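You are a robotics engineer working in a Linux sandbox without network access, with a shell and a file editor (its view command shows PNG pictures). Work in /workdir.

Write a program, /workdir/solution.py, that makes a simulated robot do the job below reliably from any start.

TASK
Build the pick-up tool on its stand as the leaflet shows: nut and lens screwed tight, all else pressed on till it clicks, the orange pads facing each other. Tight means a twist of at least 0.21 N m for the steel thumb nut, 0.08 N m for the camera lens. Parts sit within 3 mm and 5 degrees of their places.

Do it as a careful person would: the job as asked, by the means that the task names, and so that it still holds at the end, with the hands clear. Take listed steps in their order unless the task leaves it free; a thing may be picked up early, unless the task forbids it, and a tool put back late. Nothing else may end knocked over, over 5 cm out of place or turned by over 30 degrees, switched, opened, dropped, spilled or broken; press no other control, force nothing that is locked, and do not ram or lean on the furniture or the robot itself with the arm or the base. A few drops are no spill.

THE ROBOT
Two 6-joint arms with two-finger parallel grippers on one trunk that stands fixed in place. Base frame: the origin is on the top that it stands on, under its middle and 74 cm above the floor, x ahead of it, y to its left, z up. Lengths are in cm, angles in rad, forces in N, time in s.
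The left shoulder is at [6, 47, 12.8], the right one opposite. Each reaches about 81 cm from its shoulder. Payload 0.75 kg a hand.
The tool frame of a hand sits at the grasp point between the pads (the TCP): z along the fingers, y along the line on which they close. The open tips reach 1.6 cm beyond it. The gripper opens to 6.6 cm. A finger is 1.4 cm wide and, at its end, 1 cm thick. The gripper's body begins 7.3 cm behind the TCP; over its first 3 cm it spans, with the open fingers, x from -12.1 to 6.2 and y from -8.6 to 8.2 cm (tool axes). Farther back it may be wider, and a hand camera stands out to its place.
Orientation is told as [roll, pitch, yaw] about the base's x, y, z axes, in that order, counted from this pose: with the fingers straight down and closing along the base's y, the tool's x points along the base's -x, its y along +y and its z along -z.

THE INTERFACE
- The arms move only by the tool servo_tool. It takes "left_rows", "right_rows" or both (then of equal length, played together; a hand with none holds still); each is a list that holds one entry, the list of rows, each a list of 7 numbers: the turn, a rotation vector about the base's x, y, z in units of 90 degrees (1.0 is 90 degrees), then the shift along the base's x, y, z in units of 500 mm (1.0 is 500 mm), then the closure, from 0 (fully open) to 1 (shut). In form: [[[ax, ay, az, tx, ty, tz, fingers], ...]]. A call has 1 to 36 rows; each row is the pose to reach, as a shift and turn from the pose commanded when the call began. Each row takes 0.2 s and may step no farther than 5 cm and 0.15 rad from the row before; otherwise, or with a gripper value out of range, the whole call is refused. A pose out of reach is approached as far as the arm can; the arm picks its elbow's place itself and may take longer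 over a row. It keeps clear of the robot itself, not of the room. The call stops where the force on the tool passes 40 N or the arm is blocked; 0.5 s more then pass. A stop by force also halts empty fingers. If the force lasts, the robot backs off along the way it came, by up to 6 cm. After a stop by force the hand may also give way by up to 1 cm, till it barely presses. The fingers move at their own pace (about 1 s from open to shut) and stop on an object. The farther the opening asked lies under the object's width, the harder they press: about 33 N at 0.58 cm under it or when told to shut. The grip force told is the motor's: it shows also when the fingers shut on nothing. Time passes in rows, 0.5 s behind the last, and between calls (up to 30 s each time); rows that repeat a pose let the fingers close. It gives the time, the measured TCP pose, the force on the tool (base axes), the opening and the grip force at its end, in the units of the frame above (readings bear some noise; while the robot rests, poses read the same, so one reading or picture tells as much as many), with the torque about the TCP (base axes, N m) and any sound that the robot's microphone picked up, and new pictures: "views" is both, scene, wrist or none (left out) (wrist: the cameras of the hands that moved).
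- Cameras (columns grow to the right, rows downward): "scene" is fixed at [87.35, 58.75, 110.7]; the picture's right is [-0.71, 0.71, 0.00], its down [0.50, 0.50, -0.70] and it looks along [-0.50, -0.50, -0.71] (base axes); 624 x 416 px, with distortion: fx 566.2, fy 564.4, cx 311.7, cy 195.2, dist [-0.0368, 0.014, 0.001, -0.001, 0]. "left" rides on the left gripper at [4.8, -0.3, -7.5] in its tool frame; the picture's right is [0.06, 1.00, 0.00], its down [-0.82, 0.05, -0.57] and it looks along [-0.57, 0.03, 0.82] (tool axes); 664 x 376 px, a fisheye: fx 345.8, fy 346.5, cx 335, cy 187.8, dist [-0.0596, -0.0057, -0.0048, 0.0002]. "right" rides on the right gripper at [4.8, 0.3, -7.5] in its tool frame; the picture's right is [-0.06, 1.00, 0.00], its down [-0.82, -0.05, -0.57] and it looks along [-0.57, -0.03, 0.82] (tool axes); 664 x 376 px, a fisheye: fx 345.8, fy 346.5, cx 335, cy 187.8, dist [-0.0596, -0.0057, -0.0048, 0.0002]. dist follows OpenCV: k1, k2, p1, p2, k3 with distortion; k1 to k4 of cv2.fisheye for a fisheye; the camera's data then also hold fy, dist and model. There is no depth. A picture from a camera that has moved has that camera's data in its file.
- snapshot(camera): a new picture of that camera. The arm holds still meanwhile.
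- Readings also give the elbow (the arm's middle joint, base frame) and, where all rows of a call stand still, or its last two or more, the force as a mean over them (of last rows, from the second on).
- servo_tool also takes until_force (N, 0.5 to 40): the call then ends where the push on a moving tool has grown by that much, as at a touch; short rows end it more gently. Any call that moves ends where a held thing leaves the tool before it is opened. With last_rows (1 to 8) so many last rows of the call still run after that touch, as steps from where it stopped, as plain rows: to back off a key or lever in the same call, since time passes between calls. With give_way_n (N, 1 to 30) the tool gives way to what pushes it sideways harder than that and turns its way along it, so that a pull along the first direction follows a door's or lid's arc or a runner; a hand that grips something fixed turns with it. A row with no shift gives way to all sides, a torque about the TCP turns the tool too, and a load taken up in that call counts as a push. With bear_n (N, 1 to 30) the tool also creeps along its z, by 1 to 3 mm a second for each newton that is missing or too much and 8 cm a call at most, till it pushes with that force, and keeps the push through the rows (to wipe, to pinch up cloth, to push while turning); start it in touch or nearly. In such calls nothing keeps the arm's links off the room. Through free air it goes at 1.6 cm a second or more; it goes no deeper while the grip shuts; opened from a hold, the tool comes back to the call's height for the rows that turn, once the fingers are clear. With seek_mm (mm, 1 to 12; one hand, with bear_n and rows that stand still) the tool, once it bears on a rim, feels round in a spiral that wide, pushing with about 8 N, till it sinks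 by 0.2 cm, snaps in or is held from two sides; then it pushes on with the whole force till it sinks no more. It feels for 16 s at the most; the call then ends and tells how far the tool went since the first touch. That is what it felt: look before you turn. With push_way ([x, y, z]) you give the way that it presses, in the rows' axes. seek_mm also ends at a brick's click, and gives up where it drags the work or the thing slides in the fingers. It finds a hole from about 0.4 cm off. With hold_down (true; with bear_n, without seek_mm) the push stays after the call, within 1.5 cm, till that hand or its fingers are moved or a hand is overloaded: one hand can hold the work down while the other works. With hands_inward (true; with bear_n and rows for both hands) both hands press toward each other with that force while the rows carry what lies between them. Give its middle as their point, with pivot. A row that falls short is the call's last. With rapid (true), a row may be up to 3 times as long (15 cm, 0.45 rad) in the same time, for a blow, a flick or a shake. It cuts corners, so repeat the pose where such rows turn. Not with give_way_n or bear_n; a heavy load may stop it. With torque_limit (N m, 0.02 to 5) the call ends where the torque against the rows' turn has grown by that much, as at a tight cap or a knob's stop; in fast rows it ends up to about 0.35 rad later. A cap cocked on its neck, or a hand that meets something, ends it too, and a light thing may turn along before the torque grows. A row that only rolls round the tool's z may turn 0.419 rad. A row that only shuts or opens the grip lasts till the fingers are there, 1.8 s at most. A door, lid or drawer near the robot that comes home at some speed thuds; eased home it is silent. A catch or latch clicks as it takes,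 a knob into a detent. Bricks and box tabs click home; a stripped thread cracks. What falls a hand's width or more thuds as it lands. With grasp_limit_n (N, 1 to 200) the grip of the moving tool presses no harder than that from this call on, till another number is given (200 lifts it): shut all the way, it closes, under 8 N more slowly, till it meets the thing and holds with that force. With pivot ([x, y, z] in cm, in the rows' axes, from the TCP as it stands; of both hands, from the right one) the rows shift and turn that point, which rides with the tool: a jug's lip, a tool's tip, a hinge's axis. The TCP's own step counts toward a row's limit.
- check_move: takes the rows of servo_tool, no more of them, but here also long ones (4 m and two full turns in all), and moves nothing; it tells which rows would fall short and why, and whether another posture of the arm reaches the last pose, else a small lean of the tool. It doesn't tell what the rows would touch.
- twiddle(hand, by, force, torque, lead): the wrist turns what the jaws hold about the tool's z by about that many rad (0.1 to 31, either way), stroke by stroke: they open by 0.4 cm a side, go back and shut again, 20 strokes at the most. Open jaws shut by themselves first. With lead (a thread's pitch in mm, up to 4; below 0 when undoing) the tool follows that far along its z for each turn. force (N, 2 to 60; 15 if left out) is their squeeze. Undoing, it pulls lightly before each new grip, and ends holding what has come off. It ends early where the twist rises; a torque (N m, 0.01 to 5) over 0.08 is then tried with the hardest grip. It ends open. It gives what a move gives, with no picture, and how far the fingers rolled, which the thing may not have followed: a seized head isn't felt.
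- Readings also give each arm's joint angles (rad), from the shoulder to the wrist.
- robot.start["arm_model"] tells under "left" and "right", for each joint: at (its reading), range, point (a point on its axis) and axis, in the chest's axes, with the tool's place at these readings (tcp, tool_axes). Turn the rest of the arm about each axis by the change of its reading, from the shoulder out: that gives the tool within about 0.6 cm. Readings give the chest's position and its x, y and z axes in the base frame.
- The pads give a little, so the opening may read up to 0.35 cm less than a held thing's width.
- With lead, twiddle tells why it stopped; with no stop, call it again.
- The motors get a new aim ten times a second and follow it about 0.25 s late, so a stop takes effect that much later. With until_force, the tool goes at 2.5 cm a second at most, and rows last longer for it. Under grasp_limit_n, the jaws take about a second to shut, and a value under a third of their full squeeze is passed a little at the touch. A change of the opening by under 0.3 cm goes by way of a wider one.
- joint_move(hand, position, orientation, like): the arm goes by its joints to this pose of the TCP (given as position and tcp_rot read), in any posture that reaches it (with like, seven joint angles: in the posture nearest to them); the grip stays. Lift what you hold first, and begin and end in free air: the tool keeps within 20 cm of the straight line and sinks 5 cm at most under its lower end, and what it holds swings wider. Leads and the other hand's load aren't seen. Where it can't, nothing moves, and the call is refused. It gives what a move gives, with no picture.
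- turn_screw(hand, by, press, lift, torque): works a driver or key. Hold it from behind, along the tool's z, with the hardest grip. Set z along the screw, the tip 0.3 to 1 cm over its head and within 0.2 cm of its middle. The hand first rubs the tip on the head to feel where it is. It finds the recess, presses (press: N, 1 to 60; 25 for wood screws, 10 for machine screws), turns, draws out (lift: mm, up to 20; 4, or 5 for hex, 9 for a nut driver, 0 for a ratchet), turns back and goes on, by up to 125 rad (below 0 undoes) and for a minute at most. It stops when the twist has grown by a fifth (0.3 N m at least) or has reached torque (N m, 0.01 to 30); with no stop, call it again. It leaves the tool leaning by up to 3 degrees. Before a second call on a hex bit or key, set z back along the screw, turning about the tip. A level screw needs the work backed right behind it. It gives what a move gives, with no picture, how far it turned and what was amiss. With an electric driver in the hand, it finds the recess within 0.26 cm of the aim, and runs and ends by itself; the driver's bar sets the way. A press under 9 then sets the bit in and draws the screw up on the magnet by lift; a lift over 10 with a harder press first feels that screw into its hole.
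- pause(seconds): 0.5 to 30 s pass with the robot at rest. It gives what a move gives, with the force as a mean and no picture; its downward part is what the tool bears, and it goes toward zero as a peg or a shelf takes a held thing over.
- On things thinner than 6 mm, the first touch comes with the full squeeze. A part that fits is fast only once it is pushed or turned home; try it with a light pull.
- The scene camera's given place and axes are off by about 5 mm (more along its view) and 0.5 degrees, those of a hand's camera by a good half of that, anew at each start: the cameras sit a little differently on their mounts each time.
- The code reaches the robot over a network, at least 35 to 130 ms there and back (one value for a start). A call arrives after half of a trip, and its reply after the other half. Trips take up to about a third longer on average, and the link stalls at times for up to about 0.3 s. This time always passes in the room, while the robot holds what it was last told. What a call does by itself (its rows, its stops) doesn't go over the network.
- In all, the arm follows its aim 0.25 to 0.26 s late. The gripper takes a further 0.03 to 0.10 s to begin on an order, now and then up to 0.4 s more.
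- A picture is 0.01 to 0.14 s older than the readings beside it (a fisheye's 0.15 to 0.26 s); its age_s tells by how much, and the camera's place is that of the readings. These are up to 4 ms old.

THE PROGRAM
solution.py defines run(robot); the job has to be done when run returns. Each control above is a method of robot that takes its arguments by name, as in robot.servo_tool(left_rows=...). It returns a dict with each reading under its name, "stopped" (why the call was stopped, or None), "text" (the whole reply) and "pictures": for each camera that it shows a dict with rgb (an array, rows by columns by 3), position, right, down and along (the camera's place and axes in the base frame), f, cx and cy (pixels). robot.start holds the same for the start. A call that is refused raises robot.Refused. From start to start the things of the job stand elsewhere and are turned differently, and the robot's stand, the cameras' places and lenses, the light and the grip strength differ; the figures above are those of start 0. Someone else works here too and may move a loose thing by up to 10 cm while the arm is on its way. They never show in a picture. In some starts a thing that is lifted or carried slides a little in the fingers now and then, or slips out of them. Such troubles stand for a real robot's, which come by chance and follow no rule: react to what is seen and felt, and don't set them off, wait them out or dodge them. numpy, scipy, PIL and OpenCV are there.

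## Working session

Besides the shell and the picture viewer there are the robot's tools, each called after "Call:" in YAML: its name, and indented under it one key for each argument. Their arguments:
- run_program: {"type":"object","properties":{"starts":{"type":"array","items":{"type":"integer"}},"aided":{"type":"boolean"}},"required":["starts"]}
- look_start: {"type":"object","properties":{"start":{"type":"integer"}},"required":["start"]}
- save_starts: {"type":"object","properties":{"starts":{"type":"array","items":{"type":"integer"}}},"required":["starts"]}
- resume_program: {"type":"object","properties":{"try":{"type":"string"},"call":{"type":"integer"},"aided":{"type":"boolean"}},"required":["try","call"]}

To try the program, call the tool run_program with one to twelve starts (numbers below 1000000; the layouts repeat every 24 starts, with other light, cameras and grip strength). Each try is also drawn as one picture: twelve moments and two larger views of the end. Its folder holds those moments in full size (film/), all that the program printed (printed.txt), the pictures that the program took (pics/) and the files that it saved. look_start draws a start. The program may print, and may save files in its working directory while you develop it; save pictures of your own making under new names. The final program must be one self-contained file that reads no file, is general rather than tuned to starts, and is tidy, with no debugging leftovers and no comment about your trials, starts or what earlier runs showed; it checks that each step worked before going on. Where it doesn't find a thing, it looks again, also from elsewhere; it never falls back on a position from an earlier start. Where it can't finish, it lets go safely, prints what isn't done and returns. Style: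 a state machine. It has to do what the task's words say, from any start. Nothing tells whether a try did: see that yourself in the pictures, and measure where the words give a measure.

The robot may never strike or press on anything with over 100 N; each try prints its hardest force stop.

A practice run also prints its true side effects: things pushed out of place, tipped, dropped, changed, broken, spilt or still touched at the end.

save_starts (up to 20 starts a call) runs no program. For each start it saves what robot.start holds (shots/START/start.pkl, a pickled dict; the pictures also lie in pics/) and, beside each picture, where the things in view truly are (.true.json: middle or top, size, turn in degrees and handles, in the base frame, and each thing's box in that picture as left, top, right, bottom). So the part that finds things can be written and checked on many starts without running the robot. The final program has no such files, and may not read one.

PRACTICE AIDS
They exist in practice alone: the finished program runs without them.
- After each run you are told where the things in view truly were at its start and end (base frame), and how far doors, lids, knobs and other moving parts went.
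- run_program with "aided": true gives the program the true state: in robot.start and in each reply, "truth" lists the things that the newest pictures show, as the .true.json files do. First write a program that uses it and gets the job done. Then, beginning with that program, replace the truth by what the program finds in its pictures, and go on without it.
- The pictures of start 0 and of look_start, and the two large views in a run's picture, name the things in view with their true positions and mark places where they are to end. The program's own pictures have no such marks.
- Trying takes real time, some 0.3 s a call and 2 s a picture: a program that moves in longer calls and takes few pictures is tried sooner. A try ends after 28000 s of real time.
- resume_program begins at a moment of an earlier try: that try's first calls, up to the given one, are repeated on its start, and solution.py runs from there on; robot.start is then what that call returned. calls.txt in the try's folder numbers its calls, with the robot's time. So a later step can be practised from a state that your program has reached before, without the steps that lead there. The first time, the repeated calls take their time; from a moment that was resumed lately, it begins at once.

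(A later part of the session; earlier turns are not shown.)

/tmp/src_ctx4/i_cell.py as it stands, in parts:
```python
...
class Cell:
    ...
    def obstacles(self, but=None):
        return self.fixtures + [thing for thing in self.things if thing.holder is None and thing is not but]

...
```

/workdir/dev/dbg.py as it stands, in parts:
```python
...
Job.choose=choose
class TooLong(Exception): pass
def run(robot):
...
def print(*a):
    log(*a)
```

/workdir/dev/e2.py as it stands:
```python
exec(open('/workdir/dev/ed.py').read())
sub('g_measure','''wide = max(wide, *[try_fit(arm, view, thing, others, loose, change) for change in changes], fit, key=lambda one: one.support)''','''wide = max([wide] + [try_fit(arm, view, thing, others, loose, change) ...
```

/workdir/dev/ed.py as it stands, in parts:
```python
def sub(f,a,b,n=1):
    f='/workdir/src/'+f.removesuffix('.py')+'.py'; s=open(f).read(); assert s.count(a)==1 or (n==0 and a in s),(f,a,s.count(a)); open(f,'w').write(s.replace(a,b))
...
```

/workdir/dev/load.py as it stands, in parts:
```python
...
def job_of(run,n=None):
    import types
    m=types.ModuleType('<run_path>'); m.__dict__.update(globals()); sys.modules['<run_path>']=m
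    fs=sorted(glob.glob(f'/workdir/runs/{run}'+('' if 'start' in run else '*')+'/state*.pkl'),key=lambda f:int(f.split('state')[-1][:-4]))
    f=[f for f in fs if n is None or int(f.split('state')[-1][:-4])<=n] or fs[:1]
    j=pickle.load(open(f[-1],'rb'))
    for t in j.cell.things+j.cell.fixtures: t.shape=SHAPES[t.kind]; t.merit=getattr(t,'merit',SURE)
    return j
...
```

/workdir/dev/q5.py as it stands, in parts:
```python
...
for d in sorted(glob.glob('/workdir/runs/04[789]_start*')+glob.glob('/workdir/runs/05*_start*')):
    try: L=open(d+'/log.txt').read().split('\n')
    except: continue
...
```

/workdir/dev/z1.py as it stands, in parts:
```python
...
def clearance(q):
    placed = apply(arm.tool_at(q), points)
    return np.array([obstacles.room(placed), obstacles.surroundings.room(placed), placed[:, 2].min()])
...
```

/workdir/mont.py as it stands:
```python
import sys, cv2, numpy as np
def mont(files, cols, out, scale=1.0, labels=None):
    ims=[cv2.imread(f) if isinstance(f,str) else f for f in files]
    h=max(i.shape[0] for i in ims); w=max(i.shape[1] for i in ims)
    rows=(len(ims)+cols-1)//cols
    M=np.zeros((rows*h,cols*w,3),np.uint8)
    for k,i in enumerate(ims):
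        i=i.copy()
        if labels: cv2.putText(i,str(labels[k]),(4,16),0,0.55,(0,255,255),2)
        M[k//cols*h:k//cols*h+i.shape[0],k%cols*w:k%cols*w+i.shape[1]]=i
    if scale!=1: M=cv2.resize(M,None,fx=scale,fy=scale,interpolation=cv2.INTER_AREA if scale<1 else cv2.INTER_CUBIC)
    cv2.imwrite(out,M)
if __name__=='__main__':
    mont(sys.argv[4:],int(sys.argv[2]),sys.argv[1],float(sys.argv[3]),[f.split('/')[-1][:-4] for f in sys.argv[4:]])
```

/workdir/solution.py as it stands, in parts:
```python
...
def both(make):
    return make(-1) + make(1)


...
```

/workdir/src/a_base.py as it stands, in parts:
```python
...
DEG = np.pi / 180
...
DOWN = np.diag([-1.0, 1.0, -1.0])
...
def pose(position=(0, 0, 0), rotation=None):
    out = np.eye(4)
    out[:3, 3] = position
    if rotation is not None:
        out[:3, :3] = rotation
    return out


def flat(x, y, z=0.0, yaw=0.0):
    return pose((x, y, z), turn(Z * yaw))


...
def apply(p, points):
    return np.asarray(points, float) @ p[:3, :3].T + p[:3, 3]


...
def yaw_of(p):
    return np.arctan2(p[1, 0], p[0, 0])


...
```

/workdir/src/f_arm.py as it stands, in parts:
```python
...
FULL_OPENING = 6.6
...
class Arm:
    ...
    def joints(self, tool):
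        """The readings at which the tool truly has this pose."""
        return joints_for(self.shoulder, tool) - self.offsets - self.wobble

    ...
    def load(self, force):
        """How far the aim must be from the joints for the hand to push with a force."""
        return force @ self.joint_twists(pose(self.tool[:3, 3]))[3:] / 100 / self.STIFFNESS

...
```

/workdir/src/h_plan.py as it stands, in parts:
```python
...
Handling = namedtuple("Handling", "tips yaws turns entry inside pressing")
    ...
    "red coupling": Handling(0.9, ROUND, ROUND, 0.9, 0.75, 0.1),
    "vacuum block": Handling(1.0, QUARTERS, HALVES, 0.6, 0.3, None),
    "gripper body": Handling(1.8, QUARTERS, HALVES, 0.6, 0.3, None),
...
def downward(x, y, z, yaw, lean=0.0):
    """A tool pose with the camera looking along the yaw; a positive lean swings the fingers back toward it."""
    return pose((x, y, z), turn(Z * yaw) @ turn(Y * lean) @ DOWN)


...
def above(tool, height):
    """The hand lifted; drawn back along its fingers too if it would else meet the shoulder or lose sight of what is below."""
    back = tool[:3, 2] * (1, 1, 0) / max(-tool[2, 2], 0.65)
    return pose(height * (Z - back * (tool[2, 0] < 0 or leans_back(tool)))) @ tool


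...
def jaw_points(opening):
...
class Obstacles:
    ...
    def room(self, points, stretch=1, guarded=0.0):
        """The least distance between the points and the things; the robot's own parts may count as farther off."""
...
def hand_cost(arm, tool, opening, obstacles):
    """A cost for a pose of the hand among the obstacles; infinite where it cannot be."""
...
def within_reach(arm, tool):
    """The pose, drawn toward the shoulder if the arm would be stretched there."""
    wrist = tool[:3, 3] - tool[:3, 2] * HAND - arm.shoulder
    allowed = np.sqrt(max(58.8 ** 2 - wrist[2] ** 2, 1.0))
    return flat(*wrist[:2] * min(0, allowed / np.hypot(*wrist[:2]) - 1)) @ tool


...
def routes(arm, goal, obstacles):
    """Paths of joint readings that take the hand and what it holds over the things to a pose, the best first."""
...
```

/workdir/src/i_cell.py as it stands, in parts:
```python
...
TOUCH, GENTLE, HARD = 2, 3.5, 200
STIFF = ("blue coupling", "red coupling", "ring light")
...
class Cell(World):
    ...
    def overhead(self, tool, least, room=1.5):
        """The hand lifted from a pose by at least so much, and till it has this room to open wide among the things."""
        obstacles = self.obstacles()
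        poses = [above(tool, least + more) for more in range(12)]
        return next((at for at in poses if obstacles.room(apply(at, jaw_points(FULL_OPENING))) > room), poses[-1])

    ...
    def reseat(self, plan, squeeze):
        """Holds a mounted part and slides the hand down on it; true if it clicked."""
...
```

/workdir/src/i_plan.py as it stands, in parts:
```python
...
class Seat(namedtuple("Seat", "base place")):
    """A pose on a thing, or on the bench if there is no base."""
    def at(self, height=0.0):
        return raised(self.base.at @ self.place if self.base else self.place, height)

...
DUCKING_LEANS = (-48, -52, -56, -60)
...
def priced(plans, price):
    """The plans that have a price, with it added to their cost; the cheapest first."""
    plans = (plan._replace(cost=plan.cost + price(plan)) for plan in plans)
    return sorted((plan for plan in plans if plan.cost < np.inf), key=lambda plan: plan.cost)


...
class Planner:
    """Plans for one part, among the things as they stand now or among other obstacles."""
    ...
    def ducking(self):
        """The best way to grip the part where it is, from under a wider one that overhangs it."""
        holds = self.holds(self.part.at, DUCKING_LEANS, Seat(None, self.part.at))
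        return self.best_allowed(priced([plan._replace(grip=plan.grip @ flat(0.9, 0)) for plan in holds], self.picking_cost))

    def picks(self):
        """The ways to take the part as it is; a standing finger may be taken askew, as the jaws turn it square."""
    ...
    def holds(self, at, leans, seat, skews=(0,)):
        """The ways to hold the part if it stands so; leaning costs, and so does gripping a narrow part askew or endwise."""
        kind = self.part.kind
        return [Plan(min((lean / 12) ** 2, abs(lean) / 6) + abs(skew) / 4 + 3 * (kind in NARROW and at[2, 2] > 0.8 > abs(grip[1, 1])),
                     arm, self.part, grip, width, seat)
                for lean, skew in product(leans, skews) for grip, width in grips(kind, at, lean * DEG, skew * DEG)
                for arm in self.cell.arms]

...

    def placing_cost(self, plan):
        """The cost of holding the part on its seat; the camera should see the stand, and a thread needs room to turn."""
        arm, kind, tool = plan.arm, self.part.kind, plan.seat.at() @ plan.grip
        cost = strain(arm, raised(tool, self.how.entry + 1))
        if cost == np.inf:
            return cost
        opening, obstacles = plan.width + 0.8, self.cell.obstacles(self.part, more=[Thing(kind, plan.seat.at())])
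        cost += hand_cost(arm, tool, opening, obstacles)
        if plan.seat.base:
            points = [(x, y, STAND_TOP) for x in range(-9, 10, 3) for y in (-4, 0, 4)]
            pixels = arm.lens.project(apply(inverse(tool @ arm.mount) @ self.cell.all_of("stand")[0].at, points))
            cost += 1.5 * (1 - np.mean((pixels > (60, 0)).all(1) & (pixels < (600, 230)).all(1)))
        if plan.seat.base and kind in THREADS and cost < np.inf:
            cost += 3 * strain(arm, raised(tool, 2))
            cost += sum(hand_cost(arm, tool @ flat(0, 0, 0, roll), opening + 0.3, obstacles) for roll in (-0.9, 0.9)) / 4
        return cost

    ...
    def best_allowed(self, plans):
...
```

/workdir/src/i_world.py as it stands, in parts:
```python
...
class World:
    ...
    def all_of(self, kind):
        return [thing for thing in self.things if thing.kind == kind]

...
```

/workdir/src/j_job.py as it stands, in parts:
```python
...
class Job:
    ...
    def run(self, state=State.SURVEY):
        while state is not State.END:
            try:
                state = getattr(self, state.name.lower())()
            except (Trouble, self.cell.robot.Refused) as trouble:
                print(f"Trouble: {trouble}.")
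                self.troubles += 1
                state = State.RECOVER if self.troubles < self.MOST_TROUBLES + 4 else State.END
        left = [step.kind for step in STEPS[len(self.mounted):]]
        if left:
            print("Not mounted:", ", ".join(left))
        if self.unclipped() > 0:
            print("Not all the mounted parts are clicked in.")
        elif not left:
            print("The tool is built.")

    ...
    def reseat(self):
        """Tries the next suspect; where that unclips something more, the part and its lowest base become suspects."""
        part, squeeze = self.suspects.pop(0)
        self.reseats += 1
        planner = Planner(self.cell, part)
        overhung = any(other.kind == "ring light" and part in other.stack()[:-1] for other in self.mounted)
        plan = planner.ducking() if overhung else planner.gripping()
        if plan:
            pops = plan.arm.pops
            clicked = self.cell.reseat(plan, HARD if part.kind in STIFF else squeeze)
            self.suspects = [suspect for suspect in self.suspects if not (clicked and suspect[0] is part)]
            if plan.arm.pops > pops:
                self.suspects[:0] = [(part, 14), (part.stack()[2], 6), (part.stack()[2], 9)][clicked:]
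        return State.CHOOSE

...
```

View /workdir/v/m.png

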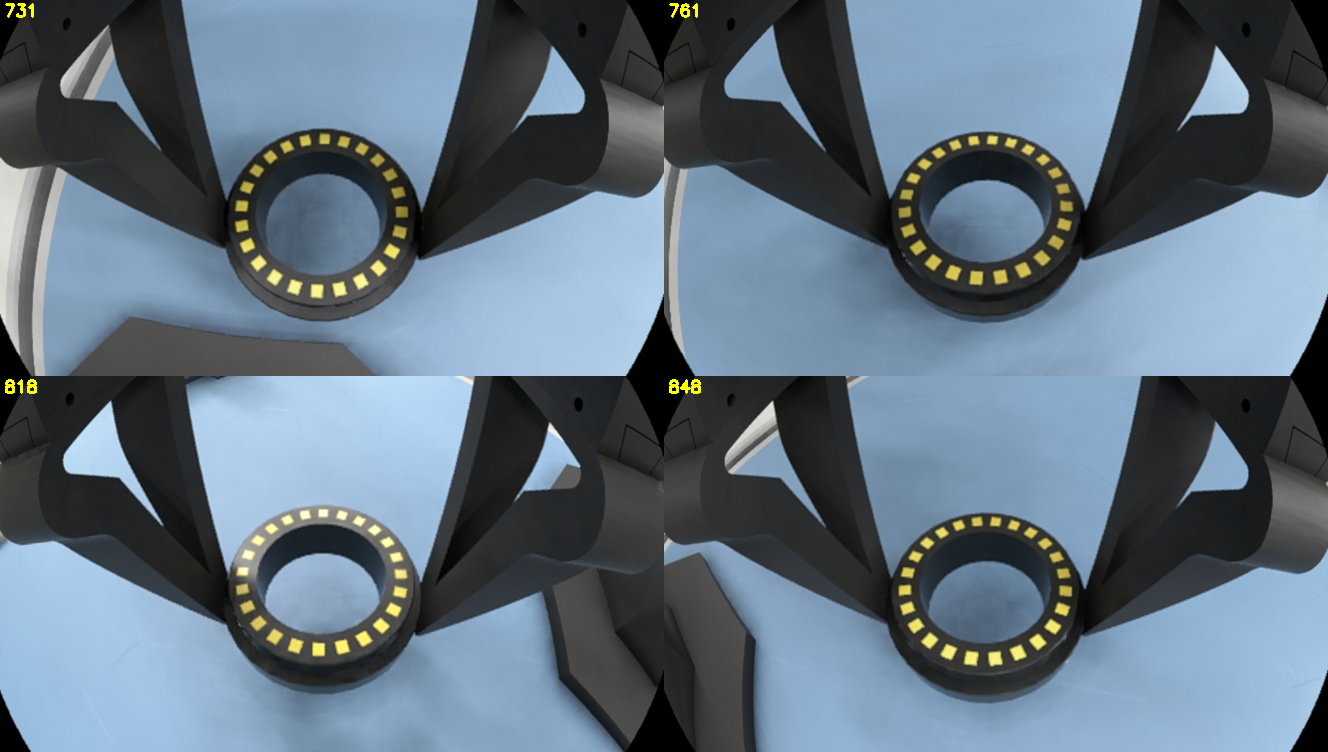

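```bash
cd /workdir; rm -rf src_bak17; cp -r src src_bak17; cat > /tmp/e1.py <<'EOF'
exec(open('/workdir/dev/ed.py').read())
sub('i_cell.py','''        return next((at for at in poses if obstacles.room(apply(at, jaw_points(FULL_OPENING))) > room), poses[-1])''',
'''        return max(poses, key=lambda at: min(obstacles.room(apply(at, jaw_points(FULL_OPENING))), room))''')
sub('h_plan.py','"vacuum block": Handling(1.0,','"vacuum block": Handling(1.25,')
sub('i_plan.py','''        holds = self.holds(self.part.at, DUCKING_LEANS, Seat(None, self.part.at))
        return self.best_allowed(priced([plan._replace(grip=plan.grip @ flat(0.9, 0)) for plan in holds], self.picking_cost))
''','''        holds = self.holds(self.part.at, DUCKING_LEANS, Seat(None, self.part.at))
        plans = priced([plan._replace(grip=plan.grip @ flat(0.9, 0)) for plan in holds], self.picking_cost)
        return self.best_allowed(priced(plans, self.approach_cost))
''')
sub('i_plan.py','''    def placing_cost(self, plan):''','''    def approach_cost(self, plan):
        """The cost of the pose from which a leaning hand comes down along its fingers."""
        tool = within_reach(plan.arm, above(self.part.at @ plan.grip, 8))
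        return min(hand_cost(plan.arm, tool, plan.width + 1.2, self.obstacles), 30) / 2

    def placing_cost(self, plan):''')
sub('j_job.py','''            pops = plan.arm.pops
            clicked = self.cell.reseat(plan, HARD if part.kind in STIFF else squeeze)
''','''            pops = plan.arm.pops
            self.cell.failed.append((plan.arm, part.at @ plan.grip))  # stays noted if there is trouble
            clicked = self.cell.reseat(plan, HARD if part.kind in STIFF else squeeze)
            self.cell.failed.pop()
''')
EOF
cat dev/ed.py; python3 /tmp/e1.py; grep -H "RESEAT .*/-[45]" runs/04[89]_start*/log.txt runs/05*_start*/log.txt | sed 's/runs\///; s/\/log.txt//' | cut -c1-120
```

```text
def sub(f,a,b,n=1):
    f='/workdir/src/'+f.removesuffix('.py')+'.py'; s=open(f).read(); assert s.count(a)==1 or (n==0 and a in s),(f,a,s.count(a)); open(f,'w').write(s.replace(a,b))
def span(f,a,b,new):
    """replace from the start of a up to (not including) b; b=None: to the end"""
    f='/workdir/src/'+f.removesuffix('.py')+'.py'; s=open(f).read(); assert s.count(a)==1,(f,a,s.count(a)); i=s.index(a); j=len(s) if b is None else s.index(b,i); open(f,'w').write(s[:i]+new+s[j:])
048_start148:[987 1222s] RESEAT 6 camera [13.  0.] l c10.6 w4.05 180/-48>180/-48
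048_start151:[1001 1280s] RESEAT 6 camera [12.  1.] r c10.8 w4.03 -180/-48>-180/-48
048_start151:[1021 1315s] RESEAT 9 camera [12.  1.] r c10.9 w4.03 -179/-48>-179/-48
048_start151:[1077 1396s] RESEAT 6 camera [12.  1.] r c11.8 w4.03 -179/-48>-179/-48
048_start151:[1097 1431s] RESEAT 9 camera [12.  1.] r c11.7 w4.03 -179/-48>-179/-48
048_start152:[894 1293s] RESEAT 6 camera [13.  0.] r c10.8 w4.03 -180/-48>-180/-48
048_start153:[969 1273s] RESEAT 6 camera [12.  1.] r c10.8 w4.03 -180/-48>-180/-48
048_start153:[1022 1360s] RESEAT 6 camera [12.  1.] r c11.7 w4.03 -179/-48>-179/-48
048_start154:[1517 1840s] RESEAT 6 camera [12. 11.] l c10.8 w4.08 -180/-48>-180/-48
048_start161:[803 1138s] RESEAT 6 camera [13.  1.] r c10.8 w4.03 180/-48>180/-48
048_start162:[889 1270s] RESEAT 6 camera [13.  1.] r c10.8 w4.03 -180/-48>-180/-48
048_start163:[1593 1833s] RESEAT 6 camera [13. 11.] l c11.1 w4.04 180/-48>180/-48
049_start157:[936 1432s] RESEAT 6 camera [17. -1.] r c11.1 w4.04 90/-48>90/-48
049_start169:[764 1161s] RESEAT 6 camera [13.  0.] r c10.7 w4.02 179/-48>179/-48
049_start169:[784 1199s] RESEAT 9 camera [12.  0.] r c10.7 w4.03 179/-48>179/-48
049_start169:[838 1283s] RESEAT 6 camera [12.  0.] r c11.6 w4.03 179/-48>179/-48
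049_start170:[856 1239s] RESEAT 6 camera [13.  1.] r c10.8 w4.03 179/-48>179/-48
049_start170:[876 1278s] RESEAT 9 camera [12.  1.] r c10.6 w4.02 -180/-48>-180/-48
049_start170:[896 1310s] RESEAT 14 camera [12.  1.] r c10.6 w4.02 -179/-48>-179/-48
049_start170:[950 1405s] RESEAT 6 camera [12.  1.] r c11.4 w4.02 -179/-48>-179/-48
049_start170:[970 1444s] RESEAT 9 camera [12.  1.] r c11.4 w4.02 -179/-48>-179/-48
049_start182:[811 1230s] RESEAT 6 camera [12.  6.] l c11.5 w4.02 -179/-48>-179/-48
049_start188:[890 1329s] RESEAT 6 camera [13.  1.] r c10.7 w4.02 180/-48>180/-48
049_start190:[799 1181s] RESEAT 6 camera [13.  0.] l c10.7 w4.03 180/-48>180/-48
050_start195:[988 1381s] RESEAT 6 camera [12.  1.] l c10.8 w4.03 -180/-48>-180/-48
050_start195:[1037 1462s] RESEAT 6 camera [12.  1.] l c11.5 w4.03 -180/-48>-180/-48
050_start200:[1064 1565s] RESEAT 6 camera [13.  0.] r c10.7 w4.02 179/-48>179/-48
050_start201:[1087 1321s] RESEAT 6 camera [12.  1.] r c10.7 w4.02 180/-48>180/-48
050_start202:[975 1348s] RESEAT 6 camera [12. 11.] l c10.9 w4.02 -179/-48>-179/-48
050_start202:[1021 1421s] RESEAT 6 camera [12. 11.] l c11.6 w4.02 -179/-48>-179/-48
050_start209:[773 1155s] RESEAT 6 camera [13.  0.] r c10.9 w4.04 -180/-48>-180/-48
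050_start211:[1338 1614s] RESEAT 6 camera [13. 11.] l c10.9 w4.02 -179/-48>-179/-48
051_start213:[892 1288s] RESEAT 6 camera [13.  6.] l c10.7 w4.02 -180/-48>-180/-48
051_start213:[940 1367s] RESEAT 6 camera [13.  6.] l c11.5 w4.02 -180/-48>-180/-48
051_start216:[936 1294s] RESEAT 6 camera [23. -6.] r c10.7 w4.03 90/-48>90/-48
051_start217:[842 1264s] RESEAT 6 camera [13.  0.] r c10.7 w4.03 179/-48>179/-48
051_start220:[805 1151s] RESEAT 6 camera [13.  0.] l c10.8 w4.03 179/-48>179/-48
051_start227:[768 1191s] RESEAT 6 camera [22. -5.] l c10.6 w4.06 0/-48>0/-48
051_start227:[772 1200s] RESEAT 9 camera [22. -5.] l c10.6 w4.06 0/-48>0/-48
051_start227:[774 1200s] RESEAT 14 camera [22. -5.] l c10.6 w4.06 0/-48>0/-48
051_start227:[807 1250s] RESEAT 200 camera [22. -5.] l c10.6 w4.06 0/-48>0/-48
051_start229:[911 1343s] RESEAT 6 camera [17. -1.] r c11.3 w4.04 90/-48>90/-48
051_start230:[789 1184s] RESEAT 6 camera [12.  6.] l c10.7 w4.02 -180/-48>-180/-48
051_start231:[1318 1858s] RESEAT 6 camera [12.  1.] r c10.8 w4.03 -179/-48>-179/-48
051_start231:[1371 1945s] RESEAT 6 camera [12.  1.] l c11.6 w4.02 -178/-48>-178/-48
051_start235:[1591 1416s] RESEAT 6 camera [13. 11.] l c10.9 w4.02 180/-48>180/-48
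051_start235:[1639 1491s] RESEAT 6 camera [13. 11.] l c11.7 w4.02 180/-48>180/-48
051_start236:[931 1406s] RESEAT 6 camera [13.  1.] r c10.8 w4.03 180/-48>180/-48
051_start236:[981 1492s] RESEAT 6 camera [13.  1.] r c11.5 w4.03 180/-48>180/-48
051_start236:[1002 1534s] RESEAT 9 camera [13.  1.] r c11.7 w4.02 -180/-48>-180/-48
051_start238:[798 1159s] RESEAT 6 camera [13.  0.] l c10.8 w4.03 179/-48>179/-48
```

```bash
cd /workdir; cat > dev/z3.py <<'EOF'
exec(open('/workdir/dev/load.py').read())
def hy(T): return f"{yaw_of(T@pose((0,0,0),DOWN))/DEG:.0f}/{np.degrees(np.arcsin(np.clip(T[2,0],-1,1))):.0f}"
for run in sys.argv[1:]:
    j=job_of(run,99999); c=j.cell; c.allowed=lambda *a:True
    if not c.all_of('camera'): continue
    part=c.all_of('camera')[0]
    P=Planner(c,part); holds = P.holds(part.at, DUCKING_LEANS, Seat(None, part.at))
    old=priced([plan._replace(grip=plan.grip @ flat(0.9, 0)) for plan in holds], P.picking_cost)
    new=priced(old,P.approach_cost); out=[]
    for p in new[:3]:
        arm=p.arm; tool=part.at@p.grip; arm.q=arm.joints(downward(28, 40 * arm.sign, 22, 0))
        goal=c.overhead(tool,c.clearance(part,tool)+4,2.7)
        out.append(f"{arm.side[0]} {hy(tool)} c{p.cost:.1f} z{goal[2,3]:.0f} {'ok' if next(routes(arm,within_reach(arm,goal),c.obstacles()),None) else 'NOWAY'}")
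    print(run,int(run.split('start')[1])%24,len(j.mounted),part.at[:2,3].round(),'old',old[0].arm.side[0],hy(part.at@old[0].grip),'| new',' ; '.join(out),flush=True)
EOF
cd runs; L=$(ls -d 050_start* 051_start* 049_start*); cd ..; echo $L | xargs -n 18 -P 2 timeout 550 python3 dev/z3.py 2>&1 | sort -k2,2n
```

```text
    j=job_of(run,99999); c=j.cell; c.allowed=lambda *a:True
  File "/workdir/dev/z3.py", line 4, in <module>
  File "<string>", line 81, in job_of
049_start168 0 14 [23. -5.] old r 90/-48 | new r 90/-48 c11.5 z16 ok ; r 90/-52 c11.8 z16 ok ; r 90/-56 c12.3 z16 ok
051_start216 0 14 [23. -6.] old r 90/-48 | new r 90/-48 c11.5 z16 ok ; r 90/-52 c11.8 z16 ok ; r 90/-56 c12.3 z16 ok
IndexError: list index out of range
Traceback (most recent call last):
049_start169 1 14 [12.  0.] old r 179/-48 | new r 179/-48 c12.1 z16 ok ; l 179/-48 c12.2 z16 ok ; r 179/-52 c12.5 z16 ok
051_start217 1 14 [12.  0.] old r 178/-48 | new r 178/-48 c12.0 z16 ok ; l 178/-48 c12.3 z16 ok ; r 178/-52 c12.4 z16 ok
049_start170 2 14 [12.  1.] old r -179/-48 | new l -179/-48 c11.8 z16 ok ; r -179/-48 c11.9 z16 ok ; r -179/-52 c12.3 z16 ok
051_start220 4 14 [13.  0.] old l 179/-48 | new r 179/-48 c12.0 z16 ok ; l 179/-48 c12.0 z16 ok ; l -91/-52 c12.2 z16 ok
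050_start201 9 14 [12.  1.] old r -180/-48 | new l -180/-48 c11.9 z16 ok ; r -180/-48 c12.1 z16 ok ; l -180/-52 c12.4 z16 ok
050_start202 10 14 [12. 11.] old l -179/-48 | new l -179/-48 c11.5 z16 ok ; l -179/-52 c11.8 z16 ok ; l -179/-56 c12.2 z16 ok
051_start227 11 14 [22. -5.] old r 90/-48 | new r 90/-48 c11.5 z16 ok ; r 90/-52 c11.8 z16 ok ; r 90/-56 c12.3 z16 ok
049_start157 13 14 [17. -1.] old r 90/-48 | new r 90/-48 c11.9 z16 ok ; r 90/-52 c11.9 z16 ok ; r 90/-56 c12.5 z16 ok
051_start229 13 14 [17. -1.] old r 90/-48 | new r 90/-48 c12.0 z16 ok ; r 90/-52 c12.1 z16 ok ; r 90/-56 c12.5 z16 ok
051_start230 14 14 [12.  6.] old l -180/-48 | new l -180/-48 c11.6 z16 ok ; l -180/-52 c11.9 z16 ok ; l -180/-56 c12.3 z16 ok
051_start231 15 14 [12.  1.] old l -178/-48 | new l -178/-48 c11.8 z16 ok ; r -178/-48 c12.1 z16 ok ; l -178/-52 c12.2 z16 ok
050_start208 16 14 [13.  1.] old r 180/-48 | new r 180/-48 c12.0 z16 ok ; l 180/-48 c12.1 z16 ok ; r 180/-52 c12.4 z16 ok
050_start209 17 14 [12.  1.] old r 180/-48 | new l 180/-48 c12.1 z16 ok ; r 180/-48 c12.1 z16 ok ; r 180/-52 c12.5 z16 ok
050_start210 18 14 [13.  1.] old l -179/-48 | new l -179/-48 c11.7 z16 ok ; r -179/-48 c11.9 z16 ok ; l -179/-52 c12.3 z16 ok
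050_start211 19 14 [13. 11.] old l -179/-48 | new l -179/-48 c11.7 z16 ok ; l -179/-52 c12.0 z16 ok ; l -89/-52 c12.2 z16 ok
051_start235 19 14 [13. 11.] old l 180/-48 | new l 180/-48 c11.8 z16 ok ; l -90/-48 c12.0 z16 ok ; l 180/-52 c12.1 z16 ok
051_start236 20 14 [12.  1.] old r -180/-48 | new l -180/-48 c12.0 z16 ok ; r -180/-48 c12.2 z16 ok ; l -180/-52 c12.6 z16 ok
051_start213 21 14 [13.  6.] old l -180/-48 | new l -180/-48 c11.5 z16 ok ; l -180/-52 c11.8 z16 ok ; l -180/-56 c12.2 z16 ok
051_start238 22 14 [13.  0.] old l -179/-48 | new l -179/-48 c12.0 z16 ok ; r -179/-48 c12.1 z16 ok ; r -179/-52 c12.5 z16 ok
051_start215 23 14 [13.  1.] old r -179/-48 | new l -179/-48 c11.8 z16 ok ; r -179/-48 c12.1 z16 ok ; l -179/-52 c12.4 z16 ok
```

```bash
cd /workdir; cd runs; L=$(for d in 049_start* 050_start*; do ls $d/state*.pkl >/dev/null 2>&1 && echo $d; done | awk -F start '{k=$2%24; if (k==3||k==5||k==6||k==7||k==8||k==12) print}'); cd ..; echo $L | xargs -n 4 -P 2 timeout 550 python3 dev/z3.py 2>&1 | sort -k2,2n
cat > dev/z4.py <<'EOF'
exec(open('/workdir/dev/load.py').read())
def hy(T): return f"{yaw_of(T@pose((0,0,0),DOWN))/DEG:.0f}/{np.degrees(np.arcsin(np.clip(T[2,0],-1,1))):.0f}"
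j=job_of('051_start227',764); c=j.cell; c.allowed=lambda *a:True
p=Planner(c,c.all_of('camera')[0]).ducking(); print(p.arm.side,hy(p.part.at@p.grip),p.cost)
EOF
python3 dev/z4.py; grep -H "no way there" runs/04[89]_start*/log.txt runs/05*_start*/log.txt | cut -c1-120; dev/lg 051_start215 430 460; dev/lg 050_start211 0 9999 | grep -B6 -A4 "no way"
```

```text
050_start195 3 14 [12.  1.] old l -180/-48 | new l -180/-48 c11.9 z16 ok ; r -180/-48 c12.1 z16 ok ; l -180/-52 c12.4 z16 ok
050_start173 5 14 [12.  1.] old r 180/-48 | new l 180/-48 c11.9 z16 ok ; r 180/-48 c12.0 z16 ok ; r 180/-52 c12.3 z16 ok
049_start174 6 5 [13. 16.] old l -116/-48 | new l -116/-48 c10.1 z11 ok ; l -116/-52 c10.9 z11 ok ; l -26/-48 c11.7 z11 ok
050_start174 6 14 [13.  6.] old l -179/-48 | new l -179/-48 c11.6 z16 ok ; l -179/-52 c11.9 z16 ok ; l -179/-56 c12.3 z16 ok
050_start199 7 14 [12.  1.] old r -179/-48 | new l -179/-48 c11.7 z16 ok ; r -179/-48 c11.9 z16 ok ; l -179/-52 c12.1 z16 ok
050_start200 8 14 [12.  0.] old r -180/-48 | new l -180/-48 c12.1 z16 ok ; r -180/-48 c12.2 z16 ok ; r -180/-52 c12.6 z16 ok
049_start180 12 14 [13.  1.] old r -180/-48 | new l -180/-48 c12.0 z16 ok ; r -180/-48 c12.1 z16 ok ; r -180/-52 c12.5 z16 ok
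right 90/-48 10.663124948313543
runs/048_start157/log.txt:[223 345s] Trouble: the left hand has no way there.
runs/048_start157/log.txt:[231 345s] Trouble: the left hand has no way there.
runs/048_start157/log.txt:[239 345s] Trouble: the left hand has no way there.
runs/048_start157/log.txt:[247 345s] Trouble: the left hand has no way there.
runs/048_start157/log.txt:[255 345s] Trouble: the left hand has no way there.
runs/048_start157/log.txt:[263 345s] Trouble: the left hand has no way there.
runs/048_start157/log.txt:[271 345s] Trouble: the left hand has no way there.
runs/048_start157/log.txt:[279 345s] Trouble: the left hand has no way there.
runs/048_start157/log.txt:[287 345s] Trouble: the left hand has no way there.
runs/048_start157/log.txt:[295 345s] Trouble: the left hand has no way there.
runs/048_start157/log.txt:[303 345s] Trouble: the left hand has no way there.
runs/048_start157/log.txt:[311 345s] Trouble: the left hand has no way there.
runs/048_start157/log.txt:[319 345s] Trouble: the left hand has no way there.
runs/048_start157/log.txt:[327 345s] Trouble: the left hand has no way there.
runs/048_start157/log.txt:[335 345s] Trouble: the left hand has no way there.
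runs/048_start157/log.txt:[335 345s] Trouble: the left hand has no way there.
runs/048_start157/log.txt:[335 345s] Trouble: the left hand has no way there.
runs/048_start157/log.txt:[335 345s] Trouble: the left hand has no way there.
runs/048_start157/log.txt:[335 345s] Trouble: the left hand has no way there.
runs/048_start163/log.txt:[1040 1432s] Trouble: it found no way there; nothing moved.
runs/050_start211/log.txt:[107 196s] Trouble: the right hand has no way there.
runs/051_start215/log.txt:[442 654s] Trouble: the right hand has no way there.
runs/051_start227/log.txt:[769 1196s] Trouble: the left hand has no way there.
runs/051_start227/log.txt:[772 1200s] Trouble: the left hand has no way there.
runs/051_start227/log.txt:[774 1200s] Trouble: the left hand has no way there.
runs/051_start227/log.txt:[808 1256s] Trouble: the left hand has no way there.
[432 638s]   ! snap 
[432 638s]  sink True SNAP 22.4/49 19.9/30 19.0/3 16.9/3 14.2/8 12.9/4 10.6/8 8.9/6 7.6/3 6.1/4 3.8/6 3.5/7 2.4/2 xy [0.1 0.1]
[432 638s]  inserted None [ 0.1 -0.1 -1.1  0.2 -0.4 -0.1] grip 32.7
[435 642s] CHECK camera SEARCH sup0.68 [ 0.2  0.3 -0.8  0.  -0.5  0.2] true [12.7, 0.5] z5.1 yaw90.0 tilt0
[441 648s] == state435 real 1130s lens [6. 9.] r c10.9 w3.87 92/0>1/-0 (7s)
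[442 654s] Trouble: the right hand has no way there.
[449 667s]  hints lens1.16(6,9,-0.1,t3)
[457 679s]  inspected>1.07 lens1.21(6,9,-0.0,t4)
[28 71s]  merit finger 1.27
[28 71s]  hints plat1.40(11,31,0.0,t0) stan1.21(13,4,0.2,t1) nut1.11(-4,14,-0.0,t0) plat1.06(43,14,-0.0,t1) plat1.03(47,-17,0.2,t5) nut0.97(-5,39,0.6,t51)
[38 114s]  inspected>1.07 plat1.40(11,31,0.1,t1)
[46 127s]  inspected>1.07 stan1.27(13,4,0.1,t0)
[54 142s]  inspected>1.07 nut1.05(-4,14,-0.1,t0)
[104 174s] == state68 real 466s finger [4. 8.] r c14.9 w1.29 89/12>60/12 MOVE to [23.95 -7.97  0.  ] up1.0 (38s)
[107 196s] Trouble: the right hand has no way there.
[111 202s]  hints fing1.31(4,8,-0.0,t0) nut1.31(-4,14,-0.0,t0)
[119 218s]  inspected>1.07 fing1.31(4,8,-0.1,t0)
[127 235s]  inspected>1.07 nut1.12(-4,14,-0.1,t0)
[167 245s] == state127 real 574s finger [4. 8.] l c15.6 w1.73 20/12>60/12 MOVE to [23.95 -8.03  0.01] up1.0 (30s)
```

```bash
cd /workdir; cat > /tmp/e2.py <<'EOF'
exec(open('/workdir/dev/ed.py').read())
sub('j_job.py','''            except (Trouble, self.cell.robot.Refused) as trouble:
''','''            except Exception as trouble:  # a refused call or a failed reckoning is a trouble like any other
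''')
EOF
python3 /tmp/e2.py; sed -i 's/class TooLong(Exception)/class TooLong(BaseException)/' dev/dbg.py; cat build.py; python3 build.py; python3 -c "
import ast,sys
s=open('solution.py').read(); ast.parse(s); print(len(s.splitlines()),'lines', max(map(len,s.splitlines())))"; head -40 solution.py; grep -n "open(\|pickle\|truth" solution.py
```

```text
#!/usr/bin/env python3
"""build.py [dev files...]: concatenates src (+ dev files) into solution.py"""
import sys
parts=[open('/workdir/src/'+l.strip()).read().strip('\n') for l in open('/workdir/src/ORDER') if l.strip()]
parts+=[open(f).read().strip('\n') for f in sys.argv[1:]]
s='\n\n\n'.join(parts)+'\n'
compile(s,'solution.py','exec')
open('/workdir/solution.py','w').write(s); print(s.count('\n'),'lines')
2495 lines
2495 lines 147
from collections import namedtuple
from copy import copy
from enum import Enum
from functools import cache
from itertools import product

import cv2
import numpy as np
from numpy.lib.stride_tricks import sliding_window_view
from scipy.linalg import block_diag
from scipy.ndimage import distance_transform_edt
from scipy.spatial.transform import Rotation

# ----------------------------------------------------------------------------------------
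# Poses (4x4 matrices, cm) and twists (turn, shift)
# ----------------------------------------------------------------------------------------

DEG = np.pi / 180
X, Y, Z = np.eye(3)
DOWN = np.diag([-1.0, 1.0, -1.0])


def turn(vector):
    return cv2.Rodrigues(np.asarray(vector, float))[0]


def turn_vector(matrix):
    return Rotation.from_matrix(matrix).as_rotvec()


def pose(position=(0, 0, 0), rotation=None):
    out = np.eye(4)
    out[:3, 3] = position
    if rotation is not None:
        out[:3, :3] = rotation
    return out


def flat(x, y, z=0.0, yaw=0.0):
    return pose((x, y, z), turn(Z * yaw))
```

```bash
cd /workdir; cat > /tmp/e3.py <<'EOF'
s=open('/workdir/src/a_base.py').read()
doc='''"""Builds the pick-up tool on its stand, part by part in the leaflet's order.

The hands' cameras survey the bench, and models of the things are fitted to the pictures. One filter holds the
things' poses together with the errors of the arms and cameras, so each picture near a part sharpens both.
A planner picks the hand and the grip for each part. The state machine at the end of the file picks it, puts it
on, presses it till it clicks or screws it tight, and checks it before going on to the next.
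"""

'''
open('/workdir/src/a_base.py','w').write(doc+s)
EOF
python3 /tmp/e3.py; python3 build.py; cp solution.py dev/sol_052.py
```

```text
2503 lines
```

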